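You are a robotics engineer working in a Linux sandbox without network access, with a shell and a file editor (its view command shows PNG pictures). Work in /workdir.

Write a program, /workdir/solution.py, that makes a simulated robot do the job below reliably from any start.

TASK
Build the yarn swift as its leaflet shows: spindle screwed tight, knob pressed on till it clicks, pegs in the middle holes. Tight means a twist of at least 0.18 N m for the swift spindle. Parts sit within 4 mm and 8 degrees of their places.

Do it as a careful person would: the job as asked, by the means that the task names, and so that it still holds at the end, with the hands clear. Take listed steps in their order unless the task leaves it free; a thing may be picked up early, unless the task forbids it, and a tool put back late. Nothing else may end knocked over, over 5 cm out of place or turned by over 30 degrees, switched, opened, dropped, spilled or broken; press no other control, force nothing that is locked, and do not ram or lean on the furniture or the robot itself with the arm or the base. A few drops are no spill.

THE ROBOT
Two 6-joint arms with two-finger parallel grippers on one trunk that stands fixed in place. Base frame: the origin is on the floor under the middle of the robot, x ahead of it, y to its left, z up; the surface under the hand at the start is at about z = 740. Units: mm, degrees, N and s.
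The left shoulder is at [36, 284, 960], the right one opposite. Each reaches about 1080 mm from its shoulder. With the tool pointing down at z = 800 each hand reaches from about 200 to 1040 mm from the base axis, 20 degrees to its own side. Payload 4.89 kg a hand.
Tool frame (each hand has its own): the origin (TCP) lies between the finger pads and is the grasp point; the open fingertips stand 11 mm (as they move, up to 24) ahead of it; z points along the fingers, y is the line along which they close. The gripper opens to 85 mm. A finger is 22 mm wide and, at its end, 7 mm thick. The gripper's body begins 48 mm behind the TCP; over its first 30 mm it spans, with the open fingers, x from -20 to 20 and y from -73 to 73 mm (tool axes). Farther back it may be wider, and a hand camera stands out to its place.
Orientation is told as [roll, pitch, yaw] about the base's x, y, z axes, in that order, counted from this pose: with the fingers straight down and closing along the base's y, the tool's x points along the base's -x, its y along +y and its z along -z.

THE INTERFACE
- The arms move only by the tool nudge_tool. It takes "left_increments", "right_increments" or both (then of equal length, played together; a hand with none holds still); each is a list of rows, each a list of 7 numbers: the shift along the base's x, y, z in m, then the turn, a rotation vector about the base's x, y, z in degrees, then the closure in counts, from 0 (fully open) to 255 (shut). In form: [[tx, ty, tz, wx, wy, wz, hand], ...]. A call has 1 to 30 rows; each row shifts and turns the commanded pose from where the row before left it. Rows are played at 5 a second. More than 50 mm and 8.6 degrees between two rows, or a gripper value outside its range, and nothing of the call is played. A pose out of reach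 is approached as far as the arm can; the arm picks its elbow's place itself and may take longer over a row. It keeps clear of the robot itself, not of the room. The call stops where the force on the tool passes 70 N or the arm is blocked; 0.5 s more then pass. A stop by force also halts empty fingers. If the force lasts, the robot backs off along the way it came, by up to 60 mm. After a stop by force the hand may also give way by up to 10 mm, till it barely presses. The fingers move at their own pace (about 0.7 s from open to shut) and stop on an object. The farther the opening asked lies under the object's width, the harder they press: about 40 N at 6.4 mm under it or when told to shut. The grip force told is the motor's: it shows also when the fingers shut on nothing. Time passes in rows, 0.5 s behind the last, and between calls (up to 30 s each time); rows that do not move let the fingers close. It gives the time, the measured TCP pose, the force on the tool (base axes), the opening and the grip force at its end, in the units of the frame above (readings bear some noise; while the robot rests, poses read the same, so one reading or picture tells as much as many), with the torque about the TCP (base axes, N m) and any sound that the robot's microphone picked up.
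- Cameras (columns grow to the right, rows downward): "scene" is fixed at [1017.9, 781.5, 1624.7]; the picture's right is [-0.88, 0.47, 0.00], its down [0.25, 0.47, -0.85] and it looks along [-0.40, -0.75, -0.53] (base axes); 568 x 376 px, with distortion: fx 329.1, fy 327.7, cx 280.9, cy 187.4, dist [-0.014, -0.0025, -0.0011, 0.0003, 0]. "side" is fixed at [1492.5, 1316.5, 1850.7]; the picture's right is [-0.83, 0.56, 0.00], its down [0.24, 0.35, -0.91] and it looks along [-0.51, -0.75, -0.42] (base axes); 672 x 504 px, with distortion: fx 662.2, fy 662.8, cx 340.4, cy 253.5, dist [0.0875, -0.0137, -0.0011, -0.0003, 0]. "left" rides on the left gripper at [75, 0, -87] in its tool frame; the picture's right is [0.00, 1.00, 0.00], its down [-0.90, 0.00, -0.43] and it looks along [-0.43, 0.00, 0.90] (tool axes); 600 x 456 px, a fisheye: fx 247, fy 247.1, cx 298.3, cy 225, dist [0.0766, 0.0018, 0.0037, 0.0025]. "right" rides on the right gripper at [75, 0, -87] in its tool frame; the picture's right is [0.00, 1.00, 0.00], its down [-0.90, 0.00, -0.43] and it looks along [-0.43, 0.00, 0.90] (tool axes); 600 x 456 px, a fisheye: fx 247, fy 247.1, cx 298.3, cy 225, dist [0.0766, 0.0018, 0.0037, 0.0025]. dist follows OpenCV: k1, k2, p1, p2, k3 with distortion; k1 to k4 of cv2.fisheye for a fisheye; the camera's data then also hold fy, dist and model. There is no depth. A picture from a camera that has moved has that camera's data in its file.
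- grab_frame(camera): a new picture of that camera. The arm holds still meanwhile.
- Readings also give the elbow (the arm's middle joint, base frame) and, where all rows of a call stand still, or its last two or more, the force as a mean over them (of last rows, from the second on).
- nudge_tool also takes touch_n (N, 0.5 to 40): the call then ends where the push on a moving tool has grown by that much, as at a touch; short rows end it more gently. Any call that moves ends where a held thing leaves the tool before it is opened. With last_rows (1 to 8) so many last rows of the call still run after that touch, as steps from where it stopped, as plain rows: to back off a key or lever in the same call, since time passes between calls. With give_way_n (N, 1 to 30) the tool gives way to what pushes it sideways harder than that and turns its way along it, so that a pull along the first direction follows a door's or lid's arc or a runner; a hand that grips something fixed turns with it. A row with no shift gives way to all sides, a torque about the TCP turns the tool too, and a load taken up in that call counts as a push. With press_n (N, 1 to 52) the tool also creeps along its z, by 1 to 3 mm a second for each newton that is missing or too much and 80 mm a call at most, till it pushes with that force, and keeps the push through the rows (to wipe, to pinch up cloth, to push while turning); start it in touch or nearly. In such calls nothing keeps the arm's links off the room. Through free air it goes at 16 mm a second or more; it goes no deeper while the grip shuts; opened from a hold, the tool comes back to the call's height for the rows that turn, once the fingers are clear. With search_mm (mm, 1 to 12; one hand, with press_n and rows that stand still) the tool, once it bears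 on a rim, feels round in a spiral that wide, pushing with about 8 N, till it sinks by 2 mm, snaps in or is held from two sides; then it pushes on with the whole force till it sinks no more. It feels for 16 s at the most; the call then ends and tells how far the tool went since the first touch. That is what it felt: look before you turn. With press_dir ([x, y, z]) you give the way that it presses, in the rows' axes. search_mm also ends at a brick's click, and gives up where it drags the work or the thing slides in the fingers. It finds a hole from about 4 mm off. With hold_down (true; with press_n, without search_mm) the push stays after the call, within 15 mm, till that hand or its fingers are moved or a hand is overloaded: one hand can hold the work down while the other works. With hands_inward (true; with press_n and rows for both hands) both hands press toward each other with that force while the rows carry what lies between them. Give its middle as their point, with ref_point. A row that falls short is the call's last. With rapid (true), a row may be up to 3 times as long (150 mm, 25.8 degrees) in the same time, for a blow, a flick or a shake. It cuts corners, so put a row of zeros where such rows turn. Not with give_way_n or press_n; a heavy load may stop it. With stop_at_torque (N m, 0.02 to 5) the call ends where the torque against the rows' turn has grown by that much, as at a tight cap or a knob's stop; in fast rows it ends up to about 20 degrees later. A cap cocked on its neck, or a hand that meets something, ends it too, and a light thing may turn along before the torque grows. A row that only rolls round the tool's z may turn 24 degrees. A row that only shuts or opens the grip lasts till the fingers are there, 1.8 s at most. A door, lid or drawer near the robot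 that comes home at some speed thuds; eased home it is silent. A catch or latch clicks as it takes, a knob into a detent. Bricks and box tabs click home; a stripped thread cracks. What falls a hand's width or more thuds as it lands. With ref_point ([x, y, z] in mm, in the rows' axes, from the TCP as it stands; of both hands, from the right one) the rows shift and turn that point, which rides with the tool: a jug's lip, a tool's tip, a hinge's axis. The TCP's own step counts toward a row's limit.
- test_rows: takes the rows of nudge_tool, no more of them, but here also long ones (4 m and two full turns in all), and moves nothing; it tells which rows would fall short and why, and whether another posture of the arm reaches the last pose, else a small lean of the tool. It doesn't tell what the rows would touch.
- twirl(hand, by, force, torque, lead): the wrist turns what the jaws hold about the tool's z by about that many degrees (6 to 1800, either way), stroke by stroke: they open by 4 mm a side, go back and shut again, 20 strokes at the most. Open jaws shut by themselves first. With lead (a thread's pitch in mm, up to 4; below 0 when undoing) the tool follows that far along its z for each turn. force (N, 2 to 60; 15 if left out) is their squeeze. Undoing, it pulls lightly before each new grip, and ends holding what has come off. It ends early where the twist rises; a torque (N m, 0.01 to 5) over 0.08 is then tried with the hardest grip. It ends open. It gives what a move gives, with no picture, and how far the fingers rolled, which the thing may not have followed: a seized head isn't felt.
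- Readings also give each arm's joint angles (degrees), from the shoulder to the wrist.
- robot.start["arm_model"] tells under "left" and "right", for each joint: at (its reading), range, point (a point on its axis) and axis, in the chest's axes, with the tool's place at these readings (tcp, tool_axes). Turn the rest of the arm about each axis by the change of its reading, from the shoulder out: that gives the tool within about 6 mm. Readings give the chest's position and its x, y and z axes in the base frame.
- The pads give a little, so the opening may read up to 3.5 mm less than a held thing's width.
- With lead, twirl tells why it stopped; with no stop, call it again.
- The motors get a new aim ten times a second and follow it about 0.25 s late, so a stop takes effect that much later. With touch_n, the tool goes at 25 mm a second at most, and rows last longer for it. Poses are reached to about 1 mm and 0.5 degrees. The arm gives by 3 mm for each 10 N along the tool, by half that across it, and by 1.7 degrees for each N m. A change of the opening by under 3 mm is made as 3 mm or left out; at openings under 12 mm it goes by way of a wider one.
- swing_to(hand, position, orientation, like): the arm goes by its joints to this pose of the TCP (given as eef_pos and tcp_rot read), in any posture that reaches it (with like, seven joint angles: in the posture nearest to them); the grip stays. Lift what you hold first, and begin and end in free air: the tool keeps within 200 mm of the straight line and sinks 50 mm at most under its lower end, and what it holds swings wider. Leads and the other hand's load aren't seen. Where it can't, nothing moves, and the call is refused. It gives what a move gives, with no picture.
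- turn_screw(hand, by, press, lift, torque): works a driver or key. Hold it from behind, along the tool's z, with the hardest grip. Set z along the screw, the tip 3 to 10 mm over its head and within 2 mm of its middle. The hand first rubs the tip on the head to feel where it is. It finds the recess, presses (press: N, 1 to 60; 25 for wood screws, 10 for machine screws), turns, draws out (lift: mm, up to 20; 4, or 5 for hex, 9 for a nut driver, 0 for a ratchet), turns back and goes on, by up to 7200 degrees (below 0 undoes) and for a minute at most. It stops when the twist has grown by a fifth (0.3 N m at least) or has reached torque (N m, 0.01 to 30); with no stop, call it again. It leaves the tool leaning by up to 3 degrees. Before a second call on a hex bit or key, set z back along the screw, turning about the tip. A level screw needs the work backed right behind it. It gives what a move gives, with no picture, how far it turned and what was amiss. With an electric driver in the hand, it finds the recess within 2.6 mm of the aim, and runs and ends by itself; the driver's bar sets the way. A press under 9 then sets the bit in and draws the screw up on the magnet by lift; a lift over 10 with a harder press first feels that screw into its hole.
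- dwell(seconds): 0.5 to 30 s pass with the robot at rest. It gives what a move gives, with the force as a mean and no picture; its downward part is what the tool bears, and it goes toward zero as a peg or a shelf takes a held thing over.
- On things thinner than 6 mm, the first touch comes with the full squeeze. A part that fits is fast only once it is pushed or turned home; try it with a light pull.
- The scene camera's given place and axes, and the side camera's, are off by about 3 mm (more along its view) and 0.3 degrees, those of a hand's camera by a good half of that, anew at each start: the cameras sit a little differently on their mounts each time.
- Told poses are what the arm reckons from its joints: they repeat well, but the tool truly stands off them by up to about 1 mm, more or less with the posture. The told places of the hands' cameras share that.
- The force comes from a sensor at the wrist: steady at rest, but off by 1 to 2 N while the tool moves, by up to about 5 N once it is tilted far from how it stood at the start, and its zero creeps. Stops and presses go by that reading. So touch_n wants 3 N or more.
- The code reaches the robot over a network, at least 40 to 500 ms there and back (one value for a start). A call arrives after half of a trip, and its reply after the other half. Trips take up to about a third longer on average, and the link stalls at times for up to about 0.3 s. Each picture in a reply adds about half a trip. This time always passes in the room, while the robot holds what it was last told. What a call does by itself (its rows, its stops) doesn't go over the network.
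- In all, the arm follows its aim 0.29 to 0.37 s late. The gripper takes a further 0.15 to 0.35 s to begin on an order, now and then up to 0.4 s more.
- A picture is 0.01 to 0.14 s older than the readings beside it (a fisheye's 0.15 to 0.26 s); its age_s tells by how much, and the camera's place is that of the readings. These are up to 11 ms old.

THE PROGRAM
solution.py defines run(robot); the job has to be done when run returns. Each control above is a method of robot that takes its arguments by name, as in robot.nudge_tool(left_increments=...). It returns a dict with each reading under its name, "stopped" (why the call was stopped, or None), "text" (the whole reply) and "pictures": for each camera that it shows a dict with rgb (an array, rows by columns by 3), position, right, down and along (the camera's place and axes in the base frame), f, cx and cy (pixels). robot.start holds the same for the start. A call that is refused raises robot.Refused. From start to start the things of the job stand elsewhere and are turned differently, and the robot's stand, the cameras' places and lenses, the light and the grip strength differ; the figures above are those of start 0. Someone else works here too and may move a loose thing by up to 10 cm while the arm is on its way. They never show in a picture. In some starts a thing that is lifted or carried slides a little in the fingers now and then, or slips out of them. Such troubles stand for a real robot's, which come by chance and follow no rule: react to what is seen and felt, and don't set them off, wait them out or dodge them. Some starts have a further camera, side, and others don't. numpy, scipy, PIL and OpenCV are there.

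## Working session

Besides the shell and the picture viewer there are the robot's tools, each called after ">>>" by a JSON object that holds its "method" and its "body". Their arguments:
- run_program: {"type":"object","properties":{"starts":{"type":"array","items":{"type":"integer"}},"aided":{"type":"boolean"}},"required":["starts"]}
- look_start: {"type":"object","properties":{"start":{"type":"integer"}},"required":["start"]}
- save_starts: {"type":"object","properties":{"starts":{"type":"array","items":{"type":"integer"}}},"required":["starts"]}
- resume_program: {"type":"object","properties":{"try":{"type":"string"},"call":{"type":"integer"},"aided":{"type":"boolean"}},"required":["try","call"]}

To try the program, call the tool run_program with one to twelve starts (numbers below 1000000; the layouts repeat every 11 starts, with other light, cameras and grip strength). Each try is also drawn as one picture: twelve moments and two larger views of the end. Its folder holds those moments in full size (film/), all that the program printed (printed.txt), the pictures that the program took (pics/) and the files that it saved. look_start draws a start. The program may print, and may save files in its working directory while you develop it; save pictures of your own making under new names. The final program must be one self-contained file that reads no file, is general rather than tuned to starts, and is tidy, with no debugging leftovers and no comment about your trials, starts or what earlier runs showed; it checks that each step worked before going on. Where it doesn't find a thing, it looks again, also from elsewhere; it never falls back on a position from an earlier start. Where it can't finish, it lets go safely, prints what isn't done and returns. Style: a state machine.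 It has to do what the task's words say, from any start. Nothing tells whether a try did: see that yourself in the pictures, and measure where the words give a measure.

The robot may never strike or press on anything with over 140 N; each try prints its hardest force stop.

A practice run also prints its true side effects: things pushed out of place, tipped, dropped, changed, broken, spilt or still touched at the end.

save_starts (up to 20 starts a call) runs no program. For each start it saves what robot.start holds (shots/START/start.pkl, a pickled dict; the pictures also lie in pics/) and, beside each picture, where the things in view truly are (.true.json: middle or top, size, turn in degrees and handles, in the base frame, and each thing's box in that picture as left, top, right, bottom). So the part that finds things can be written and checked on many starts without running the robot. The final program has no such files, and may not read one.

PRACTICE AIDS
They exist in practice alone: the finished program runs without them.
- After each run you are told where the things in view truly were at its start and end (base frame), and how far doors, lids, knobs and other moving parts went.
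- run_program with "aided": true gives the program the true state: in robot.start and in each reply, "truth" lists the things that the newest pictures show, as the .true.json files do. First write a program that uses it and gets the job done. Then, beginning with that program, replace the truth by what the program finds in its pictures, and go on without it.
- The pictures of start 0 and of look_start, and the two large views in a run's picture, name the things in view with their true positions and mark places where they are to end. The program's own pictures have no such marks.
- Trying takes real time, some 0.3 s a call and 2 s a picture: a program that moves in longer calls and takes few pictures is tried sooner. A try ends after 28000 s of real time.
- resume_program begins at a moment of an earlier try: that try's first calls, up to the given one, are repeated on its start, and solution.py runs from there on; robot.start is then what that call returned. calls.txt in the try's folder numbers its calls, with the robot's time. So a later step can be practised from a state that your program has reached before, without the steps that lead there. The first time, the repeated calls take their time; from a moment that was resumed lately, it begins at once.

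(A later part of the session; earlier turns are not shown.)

```bash
cd /workdir && cat src/p1.py src/p2.py
```

```text
"""Build the yarn swift in the order of its leaflet.

Lengths are in mm, angles in degrees, forces in N; poses are in the robot's base frame unless said otherwise.
The left hand does the work and its camera does the seeing; the right arm is parked out of the way.
"""
import collections
import itertools
import math
import re

import cv2
import numpy as np
from scipy.spatial import cKDTree
from scipy.spatial.transform import Rotation

TABLE = 740.0
UP = np.array([0.0, 0.0, 1.0])
SHOULDER = np.array([60.0, 420.0, 960.0])  # where the left arm's first two axes meet
REACH = 1050.0  # from the shoulder's axis, with the tool leaning outward


# ---------------------------------------------------------------- geometry

def vec(*values):
    return np.array(values, float)


def norm(v):
    return np.linalg.norm(v, axis=-1)


def unit(v):
    return v / np.maximum(norm(v), 1e-9)[..., None]


def wrap(angle, period=360.0):
    return (angle + period / 2) % period - period / 2


def turn(rotvec):
    return Rotation.from_rotvec(np.radians(rotvec)).as_matrix()


def turn_of(R):
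    return np.degrees(Rotation.from_matrix(R).as_rotvec())


def about_z(angle):
    c, s = math.cos(math.radians(angle)), math.sin(math.radians(angle))
    return np.array([[c, -s, 0], [s, c, 0], [0, 0, 1]])


def heading(v):
    return math.degrees(math.atan2(v[1], v[0]))


def towards(angle):
    return about_z(angle)[:, 0]


def tilt(v):
    """Angle between a unit vector and straight up."""
    return math.degrees(math.acos(np.clip(v[2], -1, 1)))


def stood_up(R):
    """Axes turned the shortest way until their z points up."""
    return turn(unit(np.cross(R[:, 2], UP)) * tilt(R[:, 2])) @ R


class Pose:
    def __init__(self, p=(0, 0, 0), R=np.eye(3)):
        self.p, self.R = np.array(p, float), np.array(R, float)

    def __matmul__(self, other):
        return Pose(self.p + self.R @ other.p, self.R @ other.R)

    def inv(self):
        back = np.linalg.inv(self.R)
        return Pose(-back @ self.p, back)

    def out(self, X):
        return np.asarray(X, float) @ self.R.T + self.p

    def into(self, X):
        return (np.asarray(X, float) - self.p) @ self.R

    def moved(self, shift):
        return Pose(self.p + shift, self.R)

    def raised(self, height):
        return self.moved(height * UP)

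    def below(self, z):
        return self.raised(min(0.0, z - self.p[2]))

    def spun(self, angle, centre=None):
        """This pose turned about the vertical through a point (its own origin if none is given)."""
        centre, R = self.p if centre is None else centre, about_z(angle)
        return Pose(centre + R @ (self.p - centre), R @ self.R)

    @property
    def yaw(self):
        return heading(self.R[:, 0])


def apart(a, b):
    """The distance and the angle between two poses, added up."""
    return norm(a.p - b.p) + norm(turn_of(a.R @ b.R.T))


UPRIGHT, FLIPPED, ON_SIDE = np.eye(3), turn([180, 0, 0]), turn([0, 90, 0])


# ---------------------------------------------------------------- shapes
# Each shape has points on its skin, points in its core, the edges seen from an eye point (places and tangents),
# a distance function and a test for which points it hides from an eye point. All are in the shape's own frame.

def ring(x, y, z, radius, count):
    a = (np.arange(count) + 0.5) * 2 * np.pi / count
    c, s = np.cos(a), np.sin(a)
    return np.c_[x + radius * c, y + radius * s, np.full(count, z)], np.c_[-s, c, np.zeros(count)]


def line(a, b, step, trim=1.5):
    a, b = vec(*a), vec(*b)
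    length = norm(b - a)
    count = max(1, int((length - 2 * trim) / step))
    t = (trim + (np.arange(count) + 0.5) * (length - 2 * trim) / count) / length
    return a + t[:, None] * (b - a), np.tile((b - a) / length, (count, 1))


def join(pairs):
    return tuple(np.concatenate(column) for column in zip(*pairs))


def lattice(lo, hi, step):
    axes = [np.linspace(a, b, math.ceil((b - a) / step) + 1) for a, b in zip(lo, hi)]
    return np.stack(np.meshgrid(*axes, indexing='ij'), -1).reshape(-1, 3)


def box_distance(excess):
    return norm(np.maximum(excess, 0)) + np.minimum(excess.max(-1), 0)


class Boxes:
    def __init__(self, boxes):
        self.boxes = [(np.minimum(a, b), np.maximum(a, b)) for a, b in np.array(boxes, float)]
        self.corners = np.array([c for box in self.boxes for c in itertools.product(*zip(*box))])
        self.radius = norm(self.corners).max()

    def distance(self, X):
        return np.min([box_distance(np.maximum(lo - X, X - hi)) for lo, hi in self.boxes], 0)

    def hides(self, X, eye, grow):
        sight = np.where(np.abs(eye - X) < 1e-9, 1e-9, eye - X)
        hidden = np.zeros(len(X), bool)
        for lo, hi in self.boxes:
            a, b = (lo - grow - X) / sight, (hi + grow - X) / sight
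            hidden |= np.maximum(np.minimum(a, b).max(1), 0) < np.minimum(np.maximum(a, b).min(1), 1)
        return hidden


class Bar(Boxes):
    """A bar along x with holes along z and, if asked, a notch in its upper half."""

    def __init__(self, length, width, height, notch=0.0, holes=(), bore=0.0):
        l, w, h, n = length / 2, width / 2, height / 2, notch / 2
        self.half = vec(l, w, h)
        super().__init__([((-l, -w, -h), (-n, w, h)), ((n, -w, -h), (l, w, h)), ((-l, -w, -h), (l, w, 0))]
                         if notch else [(-self.half, self.half)])
        top = [(l - 1, h), (n, h), (n, 0), (-n, 0), (-n, h), (1 - l, h)] if notch else [(l, h), (-l, h)]
        side = [(-l, -h), (l, -h)] + top
        pieces = []
        for (x0, z0), (x1, z1) in zip(side, side[1:] + side[:1]):
            pieces += [line((x0, y, z0), (x1, y, z1), 5) for y in (-w, w)] + [line((x0, -w, z0), (x0, w, z0), w / 8)]
        pieces += [ring(x, 0, z, bore, 16) for x in holes for z in (-h, 0 if abs(x) < n else h)]
        self.creases = join(pieces)
        points = np.concatenate([lattice(lo, hi, 9) for lo, hi in self.boxes])
        self.skin = points[self.distance(points) > -0.1]
        self.core = lattice((6 - l, 6 - w, 0), (l - 6, w - 6, 0), w * 0.6)

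    def edges(self, eye):
        return self.creases


class Leaflet(Boxes):
    """A card that leans back from the front edge of its foot; its origin is the middle of that edge."""
    STANCE = turn([-28, 0, 0])

    def __init__(self, width, height, depth):
        w = width / 2
        super().__init__([((-w, 0, 0), (w, 1, height))])
        rim = [(-w, 0, 0), (w, 0, 0), (w, 0, height), (-w, 0, height)]
        self.creases = join([line(a, b, 8) for a, b in zip(rim, rim[1:] + rim[:1])])
        foot = lattice((-w, -4, 1), (w, depth - 4, 1), 12) @ self.STANCE
        self.skin = np.r_[lattice((-w, 0, 0), (w, 0, height), 12), foot]
        self.core = lattice((10 - w, 0, 10), (w - 10, 0, height - 10), 20)

    def edges(self, eye):
        return self.creases


class Turned:
    """A part turned about z, given by its (radius, z) profile from the bottom up and the bore at its ends."""

    def __init__(self, profile, bore=0.0):
        self.profile = np.array(profile, float)
        self.radius = norm(self.profile).max()
        self.normals = unit(np.diff(self.profile, axis=0))[:, ::-1] * (1, -1)
        self.spans = [(a[1], b[1], a[0], b[0]) for a, b in zip(self.profile, self.profile[1:]) if b[1] > a[1]]
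        self.mouths = [ring(0, 0, z, bore, 24) for z in self.profile[[0, -1], 1] if bore]
        levels = [(z, r0 + (r1 - r0) * (z - z0) / (z1 - z0)) for z0, z1, r0, r1 in self.spans
                  for z in np.linspace(z0, z1, math.ceil((z1 - z0) / 6) + 1)]
        self.skin = np.concatenate([ring(0, 0, z, r, 4 + int(r))[0] for z, r in levels])
        self.core = np.concatenate([ring(0, 0, 0.93 * z, 0.6 * r + 0.5 * bore, int(r * r / 12) + 1)[0] for z, r in levels])

    def distance(self, X):
        rho, z = norm(X[:, :2]), X[:, 2]
        return np.min([box_distance(np.c_[rho - max(r0, r1), np.maximum(z0 - z, z - z1)])
                       for z0, z1, r0, r1 in self.spans], 0)

    def holds(self):
        """Places along the axis where jaws would meet the part with their middle, and its width at each."""
        def width(z, reach):
            return 2 * max(max(r0, r1) for z0, z1, r0, r1 in self.spans if z0 - reach < z < z1 + reach)

        places = np.arange(self.profile[0, 1] + 4, self.profile[-1, 1] - 3, 9)
        return [(z, width(z, 6)) for z in places if width(z, 6) == width(z, 13)]

    def edges(self, eye):
        pieces = list(self.mouths)
        for (r, z), n0, n1 in zip(self.profile[1:], self.normals, self.normals[1:]):
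            if n0[0] * n1[1] - n0[1] * n1[0] > 0:
                X, T = ring(0, 0, z, r, max(16, int(3.2 * r)))
                sight = np.c_[X[:, :2] @ eye[:2] / r - r, np.full(len(X), eye[2] - z)]
                keep = ((sight @ n0) * (sight @ n1) < 0) | ((sight @ n0 > 0) & (n0 @ n1 < 0.3))
                pieces.append((X[keep], T[keep]))
        for (r0, z0), (r1, z1), n in zip(self.profile, self.profile[1:], self.normals):
            if n[0] < 0.1 or math.hypot(r1 - r0, z1 - z0) < 3.5:
                continue
            graze = (r0 - n[1] / n[0] * (eye[2] - z0)) / max(norm(eye[:2]), 1e-6)
            for side in (-1, 1) if abs(graze) < 1 else ():
                way = towards(heading(eye) + side * math.degrees(math.acos(graze)))
                pieces.append(line(r0 * way + z0 * UP, r1 * way + z1 * UP, 2, 0.7))
        return join(pieces)

    def hides(self, X, eye, grow):
        sight = eye - X
        rise = np.where(np.abs(sight[:, 2]) < 1e-9, 1e-9, sight[:, 2])
        nearest = -(X[:, :2] * sight[:, :2]).sum(1) / np.maximum((sight[:, :2] ** 2).sum(1), 1e-9)
        hidden = np.zeros(len(X), bool)
        for z0, z1, r0, r1 in self.spans:
            a, b = (z0 - grow - X[:, 2]) / rise, (z1 + grow - X[:, 2]) / rise
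            t0, t1 = np.maximum(np.minimum(a, b), 0), np.minimum(np.maximum(a, b), 1)
            rho = norm(X[:, :2] + np.clip(nearest, t0, t1)[:, None] * sight[:, :2])
            hidden |= (t0 < t1) & (rho < (min(r0, r1) if grow < 0 else max(r0, r1)) + grow)
        return hidden


class Group:
    """Several things taken as one rigid shape."""

    def __init__(self, things, origin):
        self.members = [(t.shape, origin.inv() @ t.pose) for t in things]
        self.radius = max(norm(pose.p) + shape.radius for shape, pose in self.members)
        self.core = np.concatenate([pose.out(shape.core) for shape, pose in self.members])

    def edges(self, eye):
        seen = [(shape.edges(pose.into(eye)), pose) for shape, pose in self.members]
        return join([(pose.out(X), T @ pose.R.T) for (X, T), pose in seen])

    def hides(self, X, eye, grow):
        return np.any([shape.hides(pose.into(X), pose.into(eye), grow) for shape, pose in self.members], 0)


# ---------------------------------------------------------------- the things of the job

class Kind:
    """A kind of thing: its shape, its colours, the attitudes it rests in (the usual one first) and how it is held.

    width: between the jaws; hold: where along its axis it is held; depth: how far the fingertips reach past that.
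    """

    def __init__(self, name, shape, colours, rests, width=0.0, hold=0.0, depth=0.0):
        self.name, self.shape, self.colours, self.rests = name, shape, colours, rests
        self.width, self.hold, self.depth = width, hold, depth
        self.round = isinstance(shape, Turned)


class Thing:
    def __init__(self, kind, pose, shape=None):
        self.kind, self.pose, self.shape = kind, pose, shape or kind.shape

    @property
    def skin(self):
        return self.pose.out(self.shape.skin)

    @property
    def as_usual(self):
        """1 if the thing has its usual side up, -1 if it has that side down."""
        return self.pose.R[2] @ self.kind.rests[0][2]

    def distance(self, X):
        return self.shape.distance(self.pose.into(X))


FOOT = Bar(240, 32, 20, 33.6, [0], 4.3)
ARM = Bar(280, 28, 16, 29.2, [-120, -90, -60, 0, 60, 90, 120], 5.2)
LOWER_FOOT = Kind('lower foot', FOOT, ['dark wood'], [UPRIGHT], 32, 0, 7)
UPPER_FOOT = Kind('upper foot', FOOT, ['dark wood'], [FLIPPED], 32, 0, 7)
LOWER_ARM = Kind('lower arm', ARM, ['light wood'], [UPRIGHT], 28, 0, 5.5)
UPPER_ARM = Kind('upper arm', ARM, ['light wood'], [FLIPPED], 28, 0, 5.5)
SPINDLE = Kind('spindle', Turned([(0, -23.5), (3.4, -23.5), (3.85, -22), (3.85, -7.9), (14.6, -7.9), (14.6, 7.9),
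                                  (4.9, 7.9), (4.9, 33.4), (3.85, 33.4), (3.85, 42.7), (0, 42.7)]),
               ['brass', 'grey'], [ON_SIDE, ON_SIDE.T], 29.3, 0, 6)
WASHER = Kind('washer', Turned([(0, -4), (16, -4), (16, 4), (0, 4)], 5.6), ['grey'], [UPRIGHT, ON_SIDE], 32, 0, 2.2)
KNOB = Kind('knob', Turned([(0, -10), (13, -10), (13, 3), (11.75, 7), (8, 9), (0, 10)]),
            ['red'], [UPRIGHT, FLIPPED, ON_SIDE, ON_SIDE.T], 25.6, -3, 4)
PEG = Kind('peg', Turned([(0, -15), (5, -15), (5, 0), (9, 0), (9, 4), (6, 4), (6, 58), (4, 60), (0, 60)]),
           ['light wood'], [ON_SIDE, ON_SIDE.T, UPRIGHT], 12, 46, 12)
ROLLER = Kind('roller', Turned([(0, -22.5), (14.7, -22.5), (14.7, -17.5), (11.4, -16.3), (11.4, 16.3), (14.7, 17.5),
                                (14.7, 22.5), (0, 22.5)], 7), ['blue'], [UPRIGHT, ON_SIDE], 29.6, 20, 15)
BLOCK = Kind('peg block', Bar(230, 44, 26), ['light wood', 'dark wood'], [UPRIGHT])
LEAFLET = Kind('leaflet', Leaflet(420, 300, 193), ['grey'], [Leaflet.STANCE, about_z(180) @ Leaflet.STANCE])
SWIFT = Kind('swift', None, ['dark wood', 'light wood', 'brass', 'grey', 'red', 'blue'], [UPRIGHT])
BLOCK_HOLES = [Pose([side * x, 0, 13]) for side in (-1, 1) for x in (-40, 5, 50, 95)]  # for the block either way round
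HOLE_FLOOR = TABLE + 11  # where the tip of a peg is while it stands in the block

STEPS = [LOWER_FOOT, UPPER_FOOT, SPINDLE, WASHER, LOWER_ARM, UPPER_ARM, KNOB] + [PEG] * 4 + [ROLLER] * 4
SPINNING = (LOWER_ARM, UPPER_ARM, PEG, ROLLER)

# Where a part goes: on which parts, over which points of them, at what height, and how far it slides into place.
Seat = collections.namedtuple('Seat', 'hosts points z lead')
SEATS = {
    UPPER_FOOT: Seat([LOWER_FOOT], [(0, 0, 0)], TABLE + 10, 20),
    SPINDLE: Seat([UPPER_FOOT], [(0, 0, 0)], TABLE + 34, 10),
    WASHER: Seat([SPINDLE], [(0, 0, 38)], TABLE + 40, 35),
    LOWER_ARM: Seat([SPINDLE], [(0, 0, 38)], TABLE + 52, 27),
    UPPER_ARM: Seat([LOWER_ARM], [(0, 0, 0)], TABLE + 52, 19),
    KNOB: Seat([SPINDLE], [(0, 0, 38)], TABLE + 73.3, 8),
    PEG: Seat([LOWER_ARM, UPPER_ARM], [(-90, 0, 0), (90, 0, 0)], TABLE + 60, 15),
    ROLLER: Seat([PEG], [(0, 0, 56)], TABLE + 86.5, 57),
}
SCREWED_HOME = TABLE + 28


# ---------------------------------------------------------------- seeing

# Middle and spread of each colour as (log red/green, log blue/green, log green), counted from the table's colour.
COLOURS = {
    'table': ((0, 0, -0.1), (0.045, 0.06, 0.5)),
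    'blue': ((-0.17, 0.57, -0.7), (0.12, 0.18, 0.6)),
    'red': ((1.05, 0.14, -0.8), (0.25, 0.1, 0.6)),
    'grey': ((0.14, 0.15, 0.1), (0.06, 0.08, 0.5)),
< truncated lines 356-407 >
... angle ** 2) / off_axis)[..., None]

    def pixels(self, X, others=()):
        """Where points lie in the picture, and which of them are in plain sight."""
        uv = self.project(X)
        height, width = self.usable.shape
        seen = self.usable[np.clip(uv[:, 1], 0, height - 1).astype(int), np.clip(uv[:, 0], 0, width - 1).astype(int)]
        for other in others:
            sight, offset = unit(X - self.camera.p), other.pose.p - self.camera.p
            behind = seen & (offset @ offset - (sight @ offset) ** 2 < (other.shape.radius + 2) ** 2)
            if behind.any():
                seen[behind] = ~other.shape.hides(other.pose.into(X[behind]), other.pose.into(self.camera.p), 1.0)
        return uv, seen

    def share(self, colours, uv):
        height, width = self.usable.shape
        at = np.clip(uv[:, 1] + 0.5, 0, height - 1).astype(int), np.clip(uv[:, 0] + 0.5, 0, width - 1).astype(int)
        return sum(self.shares[colour][at] for colour in colours)

    def edges(self, thing, others, reach):
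        """Match a thing's predicted edges with the nearest ones in the picture, up to `reach` pixels away.

        Gives the edge points, the pixels by which each moves across its edge for a mm along x, y and z,
        the pixels to the edge found, and that edge's strength.
        """
        eye = thing.pose.into(self.camera.p)
        X, T = thing.shape.edges(eye)
        front = ~thing.shape.hides(X, eye, -0.15)
        X, T = thing.pose.out(X[front]), T[front] @ thing.pose.R.T
        uv, seen = self.pixels(X, others)
        X, T, uv = X[seen], T[seen], uv[seen]
        if not len(X):
            return X, X, np.zeros(0), np.zeros(0)
        along = unit(self.project(X + 0.1 * T) - uv)
        across = along[:, ::-1] * (-1, 1)
        gain = np.stack([((self.project(X + 0.05 * e) - uv) * across).sum(1) / 0.05 for e in np.eye(3)], 1)
        steps = np.arange(-math.ceil(reach) - 1.5, math.ceil(reach) + 1.6, 0.5)
        grid = uv[:, None] + steps[:, None] * across[:, None]
        profile = sum(sample(self.contrast, grid + k * along[:, None]) for k in (-1, 0, 1)) / 3
        slope = norm(profile[:, 2:] - profile[:, :-2])
        strength = (slope / ((profile[:, 2:, 0] + profile[:, :-2, 0]) / 2 + 25))[:, 1:-1]
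        a, b, c = slope[:, :-2], slope[:, 1:-1], slope[:, 2:]
        offset = np.clip(steps[2:-2] + 0.25 * (a - c) / np.minimum(a - 2 * b + c, -1e-6), -50, 50)
        merit = (b >= a) * (b > c) * np.minimum(strength, 0.3) * np.exp(-0.5 * (offset / (0.6 * reach + 0.3)) ** 2)
        best = np.arange(len(X)), merit.argmax(1)
        found = merit[best] > 0
        return X, gain, found * offset[best], found * np.clip((strength[best] - 0.025) / 0.1, 0, 1)


WIDE, COARSE, FINE = (12, 9, 7, 5, 3, 2, 1.5, 1.5), (7, 5, 3, 2, 1.5, 1.5), (3, 2, 1.5, 1.5)


def spread(shift, turning, axes=np.eye(3)):
    """The weight matrix of a guess that may be off by so many mm along, and degrees about, the given axes."""
    both = np.kron(np.eye(2), axes)
    return both @ np.diag(np.r_[shift, turning] ** -2.0) @ both.T


def fit(views, guesses, others=(), reaches=COARSE, mount=None):
    """Move things, given as (thing, spread), until their edges match the views.

    With a spread for the mount, the camera's place on the hand is fitted as well.
    """
    things, size = [thing for thing, _ in guesses], 6 * len(guesses) + 6
    prior = np.zeros((size, size))
    for i, weights in enumerate([w for _, w in guesses] + [np.eye(6) * 1e10 if mount is None else mount]):
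        prior[6 * i:6 * i + 6, 6 * i:6 * i + 6] = weights
    moved = np.zeros(size)
    for reach in reaches:
        matches = []
        for view, (i, thing) in itertools.product(views, enumerate(things)):
            X, gain, offset, strength = view.edges(thing, [t for t in (*things, *others) if t is not thing], reach)
            J = np.zeros((len(X), size))
            J[:, 6 * i:6 * i + 6] = np.c_[gain, np.radians(np.cross(X - thing.pose.p, gain))]
            J[:, -6:] = -np.c_[gain @ view.camera.R, np.radians(np.cross(X - view.camera.p, gain)) @ view.camera.R]
            matches.append((J, offset, strength))
        J, offset, strength = join(matches)
        step = np.zeros(size)
        for scale in (reach / 2, reach / 3, reach / 4):
            weighted = J.T * strength / (4 * scale ** 2 + 4 * (offset - J @ step) ** 2)
            step = np.linalg.solve(weighted @ J + prior, weighted @ offset - prior @ moved)
        moved += step
        for thing, change in zip(things, step.reshape(-1, 6)):
            thing.pose = Pose(thing.pose.p + change[:3], turn(change[3:]) @ thing.pose.R)
        for view in views if mount is not None else ():
            view.camera = view.camera @ Pose(step[-6:-3], turn(step[-3:]))


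class Evidence:
    """How well the views bear out that a thing is where it is thought to be.

    shown: how much of it is in sight, counted in whole views; colour, bare: the parts of that which show its
    colours and the table's; edges: the part of its edges that is found, along the direction where that is least;
    votes: edge points found less edge points missed.
    """

    def __init__(self, views, thing, others=()):
        others = [t for t in others if t is not thing]
        core = thing.pose.out(thing.shape.core)
        colour, bare = join([(view.share(thing.kind.colours, uv[seen]), view.share(['table'], uv[seen]))
                             for view in views for uv, seen in [view.pixels(core, others)]])
        _, gain, offset, strength = join([view.edges(thing, others, 2) for view in views])
        found, way = (np.abs(offset) < 1.1) & (strength > 0.15), unit(gain[:, :2])
        self.shown = len(colour) / len(core)
        self.colour, self.bare = colour.sum() / max(len(colour), 1), bare.sum() / max(len(bare), 1)
        self.edges = np.linalg.eigvals(np.linalg.solve(way.T @ way + np.eye(2), way[found].T @ way[found])).real.min()
        self.votes = 2 * found.sum() - len(found)
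        sharp = self.votes > len(found) / 4
        coloured = self.colour > 0.2 or (sharp and self.edges > 0.6)  # glare can wash the colour out
        self.good = coloured and self.bare < 0.2 and self.edges > (0.25 if sharp else 0.4)


class Map:
    """The table seen from above, put together from several views."""
    CELL, CORNER, SIZE = 2.0, vec(200, -660), (510, 560)
    XY = CORNER + CELL * np.moveaxis(np.indices(SIZE), 0, -1)

    def __init__(self, views, area=None, screens=()):
        self.views, self.screens, self.sights = views, list(screens), {}
        self.area = np.ones(self.SIZE, bool) if area is None else area
        self.near = cv2.dilate(self.area.astype(np.uint8), np.ones((31, 31))) > 0

    @classmethod
    def cells(cls, X):
        cells = np.rint((X[..., :2] - cls.CORNER) / cls.CELL).astype(int)
        return np.clip(cells[..., 0], 0, cls.SIZE[0] - 1), np.clip(cells[..., 1], 0, cls.SIZE[1] - 1)

    @classmethod
    def spacing(cls, *point_sets):
        """Each cell's distance from the nearest of some points."""
        empty = np.ones(cls.SIZE, np.uint8)
        for X in point_sets:
            empty[cls.cells(X)] = 0
        return np.minimum(cls.CELL * cv2.distanceTransform(empty, cv2.DIST_L2, cv2.DIST_MASK_PRECISE), 1000)

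    def shares(self, colours, z):
        """For each view, the share of some colours in each cell at a height, and whether it shows that cell."""
        z = round(z / 4) * 4
        if z not in self.sights:
            X = np.c_[self.XY[self.near], np.full(self.near.sum(), z)]
            self.sights[z] = [(uv.astype(np.float32), seen) for view in self.views
                              for uv, seen in [view.pixels(X, self.screens)]]
        shares, shown = (np.zeros((len(self.views), *self.SIZE), np.float32) for _ in range(2))
        shares[:, self.near] = [view.share(colours, uv) * seen for view, (uv, seen) in zip(self.views, self.sights[z])]
        shown[:, self.near] = [seen for _, seen in self.sights[z]]
        return shares, shown

    def layer(self, colours, z):
        shares, shown = self.shares(colours, z)
        return shares.sum(0) / np.maximum(shown.sum(0), 1)

    def table_top(self):
        """The cells that lie on the table: the convex hull of the largest patch of its colour."""
        bare = (self.layer(['table'], TABLE) > 0.45).astype(np.uint8)
        count, labels, stats, _ = cv2.connectedComponentsWithStats(cv2.morphologyEx(bare, cv2.MORPH_OPEN, np.ones((7, 7))))
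        top = np.zeros(self.SIZE, np.uint8)
        if count > 1:
            patch = cv2.findNonZero((labels == 1 + stats[1:, cv2.CC_STAT_AREA].argmax()).astype(np.uint8))
            cv2.fillConvexPoly(top, cv2.convexHull(patch), 1)
        return top > 0

    def covered(self):
        """1 in the cells that some view shows but none shows bare."""
        shares, shown = self.shares(['table'], TABLE)
        return ((shown.max(0) > 0) & (shares.max(0) < 0.2)).astype(np.uint8)

    def clutter(self, height):
        """Points that stand for whatever covers the table besides the screens, taken to be of some height."""
        cells = cv2.morphologyEx(self.covered() * self.area, cv2.MORPH_OPEN, np.ones((7, 7)))[::4, ::4] > 0
        X = np.c_[self.XY[::4, ::4][cells], np.full(cells.sum(), TABLE)]
        for thing in self.screens if len(X) else ():
            X = X[cKDTree(thing.skin[:, :2]).query(X[:, :2])[0] > 12]
        return np.concatenate([X + z * UP for z in range(15, height, 40)])

    def candidates(self, kind, rest, level, known, count):
        """The likeliest poses of a thing that rests in some attitude at some level, by its colour and footprint."""
        skin = kind.shape.skin @ rest.T
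        low = skin[skin[:, 2] < skin[:, 2].min() + (10 if kind is LEAFLET else 100)]
        middle = (low.max(0) + low.min(0)) / 2
        origin = vec(-middle[0], -middle[1], level - skin[:, 2].min())
        z = origin[2] + middle[2]
        layer = self.covered().astype(np.float32) if kind is LEAFLET else self.layer(kind.colours, z)
        half = int((norm(low - middle).max() + 14) / self.CELL)
        best, best_yaw = np.full(self.SIZE, -1, np.float32), np.zeros(self.SIZE)
        for yaw in [0] if kind.round and abs(rest[2, 2]) > 0.9 else np.arange(0, 180, 12 if kind.round else 3):
            cells = np.rint(((low - middle) @ about_z(yaw).T)[:, :2] / self.CELL).astype(np.int32) + half
            inside = np.zeros((2 * half + 1,) * 2, np.uint8)
            if kind.round:
                inside[cells[:, 0], cells[:, 1]] = 1
                inside = cv2.morphologyEx(inside, cv2.MORPH_CLOSE, np.ones((7, 7)))
            else:
                cv2.fillConvexPoly(inside, cv2.convexHull(cells[:, ::-1].copy()), 1)
            around = cv2.dilate(inside, np.ones((11, 11))) - cv2.dilate(inside, np.ones((3, 3)))
            score = cv2.filter2D(layer, -1, (inside / inside.sum() - around / around.sum()).astype(np.float32))
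            best_yaw[score > best] = yaw
            best = np.maximum(best, score)
        best *= self.area & (norm(self.XY - SHOULDER[:2]) < REACH + kind.shape.radius)
        peaks = (best == cv2.dilate(best, np.ones((15, 15)))) & (best > 0.2)
        X, yaws, scores = np.c_[self.XY[peaks], np.full(peaks.sum(), z)], best_yaw[peaks], best[peaks]
        free = np.all([thing.distance(X) > 2 for thing in known] + [scores > 0], 0)
        order = [i for i in np.argsort(-scores) if free[i]][:count]
        return [Pose([*X[i, :2], 0], about_z(yaws[i])) @ Pose(origin, rest) for i in order]


def resting(thing, slack=5.0, sag=0.3):
    """How a thing at rest may differ from its guessed pose: on the table it stays level unless it can rock."""
    axis = thing.pose.R[:, 2]
    if thing.kind.round and 20 < tilt(axis) < 160:
        return spread((slack, slack, 2), (0.01, 8, 2 * slack), about_z(heading(axis)))
    if not thing.kind.round and abs(thing.pose.R[2, 0]) > 0.035:
        return spread((slack, slack, 4), (4, 4, slack))
    if thing.kind is LEAFLET or thing.pose.p[2] < TABLE + 28:
        return spread((slack, slack, sag), (0.01, 0.01, 0.01 if thing.kind.round else slack))
    return spread((slack, slack, 1), (1, 1, 0.01 if thing.kind.round else slack))


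def borne(thing, others):
    """Tell whether a thing touches the table or another thing."""
    return thing.skin[:, 2].min() < TABLE + 7 or any(other.distance(thing.skin).min() < 4 for other in others)


def overlap(a, b):
    if {a.kind, b.kind} == {PEG, BLOCK} or norm(a.pose.p - b.pose.p) > a.shape.radius + b.shape.radius:
        return False
    return min(a.distance(b.pose.out(b.shape.core)).min(), b.distance(a.pose.out(a.shape.core)).min()) < -1


def pick_out(views, guesses, wanted, known):
    """Fit guessed things to the views and keep the best borne out, as many of each kind as are wanted."""
    ranked, found, wanted = [], [], list(wanted)
    for thing in guesses:
        if not any(overlap(thing, other) for other in known):
            weight = 1 if abs(thing.pose.R[2, 2] - thing.kind.rests[0][2, 2]) < 0.005 else 0.6 if thing.kind.round else 0.85
            fit(views, [(thing, resting(thing))], known, WIDE if thing.kind is LEAFLET else COARSE)
            evidence = Evidence(views, thing, known)
            if evidence.good and evidence.colour > 0.45 and evidence.shown > 0.5 and evidence.votes > 0 and borne(thing, known):
                ranked.append((evidence.votes * weight, thing))
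    for _, thing in sorted(ranked, key=lambda pair: -pair[0]):
        if thing.kind in wanted and not any(overlap(thing, other) for other in known + found):
            wanted.remove(thing.kind)
            found.append(thing)
    return found


def variants(guess, upset):
    """The poses that a footprint leaves open: a spindle either way round; after an upset, any face and a slant."""
    kind = guess.kind
    turns = [UPRIGHT, FLIPPED] if kind is SPINDLE else [UPRIGHT]
    if upset and not kind.round:
        turns = [turn([0, pitch, 0]) @ turn([roll, 0, 0]) for roll in (0, 90, 180, 270) for pitch in (0, 7, -7, 15, -15)]
    elif upset and kind in (SPINDLE, PEG, ROLLER) and abs(guess.pose.R[2, 2]) < 0.5:
        turns = [turn([0, pitch, 0]) @ R for R in turns for pitch in (0, 16, -16, 32, -32)]
    for R in turns:
        thing = Thing(kind, guess.pose @ Pose(R=R))
        yield Thing(kind, thing.pose.raised(guess.skin[:, 2].min() - thing.skin[:, 2].min()))


def search(plan, wanted, known, level=TABLE, upset=False):
    """Find things of the wanted kinds that rest at some level. They lie as usual unless they may have been upset."""
    guesses = []
    for kind in dict.fromkeys(wanted):
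        count = wanted.count(kind) + (4 if upset and kind.round else 2)
        for pose in (pose for rest in kind.rests for pose in plan.candidates(kind, rest, level, known, count)):
            guesses += variants(Thing(kind, pose), upset)
    return pick_out(plan.views, guesses, wanted, known)
```

```bash
cd /workdir && sed -n 1,75p src/p2.py; cat src/p3.py
```

```text
# ---------------------------------------------------------------- seeing

# Middle and spread of each colour as (log red/green, log blue/green, log green), counted from the table's colour.
COLOURS = {
    'table': ((0, 0, -0.1), (0.045, 0.06, 0.5)),
    'blue': ((-0.17, 0.57, -0.7), (0.12, 0.18, 0.6)),
    'red': ((1.05, 0.14, -0.8), (0.25, 0.1, 0.6)),
    'grey': ((0.14, 0.15, 0.1), (0.06, 0.08, 0.5)),
    'brass': ((0.38, -0.62, -0.4), (0.09, 0.16, 0.45)),
    'light wood': ((0.4, -0.27, -0.15), (0.06, 0.08, 0.35)),
    'dark wood': ((0.44, -0.08, -0.6), (0.08, 0.08, 0.32)),
    'black': ((0.23, 0.05, -1.55), (0.1, 0.1, 0.28)),
}
TABLE_HUE = vec(-0.12, -0.34)
OPPONENT = np.array([[0.3, 1.3, 0], [0.5, -1.3, -0.9], [0.2, 0, 0.9]], np.float32)


def sample(image, uv):
    return cv2.remap(image, uv[..., 0].astype(np.float32), uv[..., 1].astype(np.float32), cv2.INTER_LINEAR,
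                     borderMode=cv2.BORDER_REPLICATE)


def colour_shares(rgb):
    """For each colour, how likely each pixel is to show it. The table in the picture serves as the white balance."""
    logs = np.log(cv2.GaussianBlur(rgb, (0, 0), 0.6) + 8)
    tone = np.dstack([logs[..., 0] - logs[..., 1], logs[..., 2] - logs[..., 1], logs[..., 1]])
    pixels, table = tone[::3, ::3].reshape(-1, 3), np.r_[TABLE_HUE, 4.9]
    for radius in (0.14, 0.1, 0.07, 0.07):
        near = pixels[norm(pixels[:, :2] - table[:2]) < radius]
        if len(near) > 200:
            table = np.median(near, 0)
    odds = {name: np.exp(-0.5 * (((tone - table - middle) / spread) ** 2).sum(2)).astype(np.float32)
            for name, (middle, spread) in COLOURS.items()}
    total = sum(odds.values()) + 0.002
    return {name: value / total for name, value in odds.items()}


class View:
    """A picture of the hand's fisheye camera. The mount corrects its told place; the blinds are the gripper's parts."""

    def __init__(self, picture, mount, blinds):
        axes = np.array([picture['right'], picture['down'], picture['along']], float).T
        self.told = Pose(picture['position'], Rotation.from_matrix(axes).as_matrix())
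        self.camera = self.told @ mount
        self.focal, self.centre = vec(picture['f'], picture['fy']), vec(picture['cx'], picture['cy'])
        self.bend = np.r_[picture['dist'][3::-1], 1.0]
        rgb = cv2.GaussianBlur(np.asarray(picture['rgb'], np.float32), (0, 0), 0.6)
        self.contrast, self.shares = rgb @ OPPONENT, colour_shares(rgb)
        rows, columns = np.indices(rgb.shape[:2])
        usable = (norm((np.dstack([columns, rows]) - self.centre) / self.focal) < 1.18).astype(np.uint8)
        for X in blinds:
            cv2.fillConvexPoly(usable, cv2.convexHull(np.rint(self.project(X)).astype(np.int32)), 0)
        self.usable = cv2.erode(usable, np.ones((5, 5))) > 0
        self.usable[:3] = self.usable[-3:] = self.usable[:, :3] = self.usable[:, -3:] = False

    def project(self, X):
        d = self.camera.into(X)
        off_axis = np.maximum(norm(d[..., :2]), 1e-9)
        angle = np.arctan2(off_axis, d[..., 2])
        return self.centre + self.focal * d[..., :2] * (angle * np.polyval(self.bend, angle ** 2) / off_axis)[..., None]

    def pixels(self, X, others=()):
        """Where points lie in the picture, and which of them are in plain sight."""
        uv = self.project(X)
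        height, width = self.usable.shape
        seen = self.usable[np.clip(uv[:, 1], 0, height - 1).astype(int), np.clip(uv[:, 0], 0, width - 1).astype(int)]
        for other in others:
            sight, offset = unit(X - self.camera.p), other.pose.p - self.camera.p
            behind = seen & (offset @ offset - (sight @ offset) ** 2 < (other.shape.radius + 2) ** 2)
            if behind.any():
                seen[behind] = ~other.shape.hides(other.pose.into(X[behind]), other.pose.into(self.camera.p), 1.0)
        return uv, seen



# ---------------------------------------------------------------- the arm

DOWN = np.diag([-1.0, 1.0, -1.0])
BEAM = vec(120, 960)  # x and z of the front edge of the beam that carries the arms
CAMERA = vec(75, 0, -87)  # in the tool's frame
OPEN = 85.3


class Setback(Exception):
    """A step did not work. The job may go on after a new look."""


def tool(yaw, lean=(0, 0)):
    """The tool's axes: pointing down, turned by a yaw, then leaning its tip so many degrees along x and y."""
    return turn([lean[1], -lean[0], 0]) @ about_z(yaw) @ DOWN


def yaw_and_lean(R):
    lean = unit(R[:2, 2]) * tilt(-R[:, 2])
    return heading((turn([-lean[1], lean[0], 0]) @ R @ DOWN)[:, 0]), lean


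def outward(p):
    return unit((p - SHOULDER) * (1, 1, 0))


def fingertip(gap):
    """How far the fingertips stand ahead of the TCP."""
    return float(np.interp(gap, [18.5, 28.3, 38.4, 52.5, 68.5, OPEN], [24.5, 23.9, 23, 21, 17, 11.1]))


def pads(gap, tip):
    return Boxes([((-11, side * gap / 2, tip - 40), (11, side * (gap / 2 + 7.5), tip)) for side in (-1, 1)])


def gripper_body(gap, tip):
    knuckles = [((-20, side * gap / 2, tip - 62), (20, side * (gap / 2 + 31), tip - 34)) for side in (-1, 1)]
    return Boxes(knuckles + [((-20, -68, -95), (20, 68, -50)), ((-40, -44, -145), (40, 44, -66)),
                             ((38, -25, -125), (98, 25, -74))])


def blinds(gap):
    """Clouds of points on the pads, the fingers' links and the palm, which hide things from the hand's camera."""
    near, tip = gap / 2, fingertip(gap)
    pad, palm = lattice((-11, near, tip - 40), (11, near + 7.5, tip), 12), lattice((-40, 0, -100), (40, 40, -64), 12)
    links = np.r_[lattice((-20, near, tip - 62), (20, near + 28, tip - 38), 12), lattice((-20, 20, -100), (20, 70, -66), 12)]
    return [X * (1, side, 1) for X in (pad, palm, links) for side in (-1, 1)]


class Posture:
    """The left arm at a tool pose: its reach to spare, its first and last joint angles, and its outer links."""

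    def __init__(self, pose):
        x, z = pose.R[:, 0], pose.R[:, 2]
        wrist = pose.p - 242 * z - SHOULDER
        self.swing = -heading(wrist) - math.degrees(math.asin(min(1, 134 / norm(wrist[:2]))))
        ahead, aside = towards(-self.swing), towards(90 - self.swing)
        link = unit(np.cross(z, aside))
        self.roll = heading([-link @ x, np.cross(link, x) @ z])
        out, up = (wrist - 100 * link) @ ahead, (wrist - 100 * link)[2]
        span = math.hypot(out, up)
        rise = math.atan2(up, out) + math.acos(np.clip((span ** 2 + 425 ** 2 - 392 ** 2) / (850 * span), -1, 1))
        elbow = SHOULDER + 425 * (math.cos(rise) * ahead + math.sin(rise) * UP)
        wrist, knee = SHOULDER + wrist, SHOULDER + wrist - 100 * link
        from_beam = norm(np.maximum(np.array([wrist, knee])[:, ::2] - BEAM, 0)).min()
        self.spare = 817 - span if abs(self.roll) < 168 and abs(z @ aside) < 0.87 and from_beam > 85 else -100
        self.links = [(pose.p - 160 * z, wrist - 15 * z, 46), (wrist, knee - 15 * link, 46),
                      (knee, knee + 140 * aside, 46), (knee + 127 * aside, elbow, 52)]


def path(start, goal, step=45.0, turning=8.0):
    """Poses from one pose to another; the tool turns the way round that its last joint allows."""
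    (yaw0, lean0), (yaw1, lean1) = yaw_and_lean(start.R), yaw_and_lean(goal.R)
    a, b = Posture(start), Posture(goal)
    rough = (b.roll - b.swing) - (a.roll - a.swing)
    yaw = rough + wrap(yaw1 - yaw0 - rough)
    count = max(1, math.ceil(norm(goal.p - start.p) / step), math.ceil((abs(yaw) + norm(lean1 - lean0)) / turning))
    return [Pose(start.p + t * (goal.p - start.p), tool(yaw0 + t * yaw, lean0 + t * (lean1 - lean0)))
            for t in np.arange(1, count + 1) / count]


def corners(stops):
    """The stops of a way, less the first and those that it passes straight through."""
    kept = stops[:1]
    for stop, after in zip(stops[1:], stops[2:]):
        if all(apart(stop, pose) > 3 for pose in kept[-1:] + path(kept[-1], after, 3, 3)):
            kept.append(stop)
    return kept[1:] + stops[-1:]


class Hand:
    def __init__(self, robot, name):
        self.robot, self.name, self.reply = robot, name, robot.start
        self.aim, self.closure, self.mount, self.sounds = self.pose, 0.0, Pose(), []

    def read(self, key):
        return self.reply[f'{self.name}_{key}']

    @property
    def pose(self):
        return Pose(self.read('eef_pos'), Rotation.from_euler('xyz', self.read('tcp_rot'), degrees=True).as_matrix() @ DOWN)

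    @property
    def gap(self):
        return self.read('finger_gap')

    def play(self, poses, **options):
        """Send the tool through poses. Gives the reason if it was stopped on the way."""
        for first in range(0, len(poses), 30):
            chunk = poses[first:first + 30]
            rows = [[*map(float, np.r_[(b.p - a.p) / 1000, turn_of(b.R @ a.R.T)]), self.closure]
                    for a, b in zip([self.aim] + chunk, chunk)]
            try:
                self.reply = self.robot.nudge_tool(**{f'{self.name}_increments': rows}, **options)
            except self.robot.Refused as refusal:
                raise Setback(f'a move was refused: {refusal}') from refusal
            for sounds in re.findall(r'^heard: (.*)', self.reply['text'], re.MULTILINE):
                self.sounds += re.findall(r'\w+', sounds)
            stopped, self.aim = self.reply['stopped'], chunk[-1]
            if stopped or 'press_n' in options or norm(self.pose.p - self.aim.p) > 1.8:
                self.aim = self.pose
            if stopped:
                return stopped
        return None

    def go(self, *stops, step=45.0):
        """Move through free air, pausing at each corner."""
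        poses = []
        for start, goal in zip((self.aim, *stops), stops):
            poses += poses[-1:] + path(start, goal, step)
        stopped = self.play(poses)
        if not stopped and norm(self.pose.p - stops[-1].p) > 4:
            stopped = self.play(path(self.aim, stops[-1], step))
        if stopped or norm(self.pose.p - stops[-1].p) > 4:
            raise Setback(f'the hand did not get there: {stopped or "out of reach"}')

    def settle(self, goal):
        """Go to a pose nearby and trim away what the arm leaves undone."""
        self.go(goal, step=20)
        for _ in range(3):
            shift, turning = goal.p - self.pose.p, turn_of(goal.R @ self.pose.R.T)
            if np.abs(shift).max() < 0.55 and np.abs(turning).max() < 0.35:
                break
            shift, turning = shift - np.clip(shift, -0.2, 0.2), turning - np.clip(turning, -0.15, 0.15)
            self.aim = Pose(goal.p - shift, turn(-turning) @ goal.R)
            self.go(goal)

    def feel_down(self, z, touch=5, step=4):
        """Lower the TCP to a height, or until it touches something."""
        return self.play(path(self.aim, self.aim.raised(z - self.aim.p[2]), step), touch_n=touch)

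    def press(self, force, poses=(), **options):
        return self.play(list(poses) or [self.aim] * 3, press_n=force, press_dir=[0, 0, -1], **options)

    def open_to(self, gap):
        self.closure = float(np.clip(255 * (1 - gap / OPEN), 0, 255))
        self.play([self.aim] * 2)

    def holds(self, width):
        return self.closure == 255 and abs(self.gap - width) < 3.6

    def look(self):
        self.play([self.aim])
        picture = self.robot.grab_frame(camera=self.name)['pictures'][self.name]
        return View(picture, self.mount, [self.pose.out(X) for X in blinds(self.gap)])


class Space:
    """Tells how much room the arm has among things."""
    PLENTY = 14.0

    def __init__(self, things, clutter):
        self.points = np.concatenate([thing.skin for thing in things] + [clutter])
        self.margins = np.concatenate([np.full(len(thing.shape.skin), 6.0 * (thing.kind is LEAFLET)) for thing in things]
                                      + [np.full(len(clutter), 6.0)])

    def clearance(self, shape, pose):
        near = norm(self.points - pose.p) < shape.radius + 30
        return (shape.distance(pose.into(self.points[near])) - self.margins[near]).min(initial=30)

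    def room(self, pose, width, spare=0.0):
        """Clearance beyond what is needed, with the jaws opened by `spare` more than `width`; below 0 it won't do."""
        posture = Posture(pose)
        fingers, body = (shape(width + spare, fingertip(width)) for shape in (pads, gripper_body))
        if posture.spare < 4 or pose.out(fingers.corners)[:, 2].min() < TABLE + 1 \
                or pose.out(body.corners)[:, 2].min() < TABLE + 5:
            return -1.0
        room = min(self.clearance(fingers, pose) - 1, self.clearance(body, pose) - 3, self.PLENTY)
        for a, b, radius in posture.links if room > 0 else ():
            high = self.points[:, 2] > min(a[2], b[2]) - radius - 35
            X = self.points[high] - a
            along = np.clip(X @ (b - a) / norm(b - a) ** 2, 0, 1)
            room = min(room, (norm(X - along[:, None] * (b - a)) - self.margins[high]).min(initial=999) - radius - 8,
                       min(a[2], b[2]) - radius - TABLE - 10)
        return room

    def access(self, pose, width, spare, rise):
        """The least room on the way straight down to a pose."""
        room = self.PLENTY
        for height in (0, rise / 2, rise):
            room = min(room, self.room(pose.raised(height), width, spare)) if room > 0 else room
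        return room

    def route(self, start, goal, gap, load=None, floor=0.0):
        """Stops that lead up from the start, across at the lowest clear height, and down to the goal.

        The load is a thing in the tool's frame. It is carried low for as long as nothing is in its way.
        """
        def climb(pose, z):
            top = over = pose.raised(max(0, z - pose.p[2]))
            for _ in range(40):
                top = top.raised(-8) if Posture(top).spare < 4 and top.p[2] > pose.p[2] + 8 else top
                over = over.moved(-10 * outward(over.p)) if Posture(over).spare < 12 else over
                if Posture(top).spare >= 4 and Posture(over).spare >= 12:
                    break
            return [top] if top is over else [top, over]

        def clear(pose, margin):
            if load is not None:
                carried = pose @ load.pose
                if min(self.clearance(load.shape, carried), carried.out(load.shape.skin)[:, 2].min() - TABLE) < margin + 6:
                    return False
            return self.room(pose, gap) > margin

        def stairs(stops, margin):
            level, steps = start.p[2] + 20, []
            for a, b in zip(stops, stops[1:]):
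                poses = [a] + path(a, b, 18)
                for pair in zip(poses, poses[1:]):
                    while level < pair[0].p[2] and not all(clear(pose.below(level), margin) for pose in pair):
                        steps += [pair[0].below(level), pair[0].below(level + 25)]
                        level += 25
                steps.append(b.below(level))
            return [stops[0].below(start.p[2] + 20)] + steps

        lowest = max(floor, min(start.p[2], goal.p[2]))
        for margin, z in itertools.product((10, 2), np.arange(lowest, max(1130, lowest + 1), 15)):
            up, down = climb(start, z), climb(goal, z)[::-1]
            if clear(up[-1], margin) and clear(down[0], margin):
                for via in ([], [Pose(up[-1].p, down[0].R)], [Pose(down[0].p, up[-1].R)]):
                    stops = up + via + down
                    if all(clear(pose, margin) for a, b in zip(stops, stops[1:]) for pose in path(a, b, 18)):
                        return corners([start] + (stops if load is None else stairs(stops, margin)) + [goal])
        raise Setback('there is no clear way for the hand')
```

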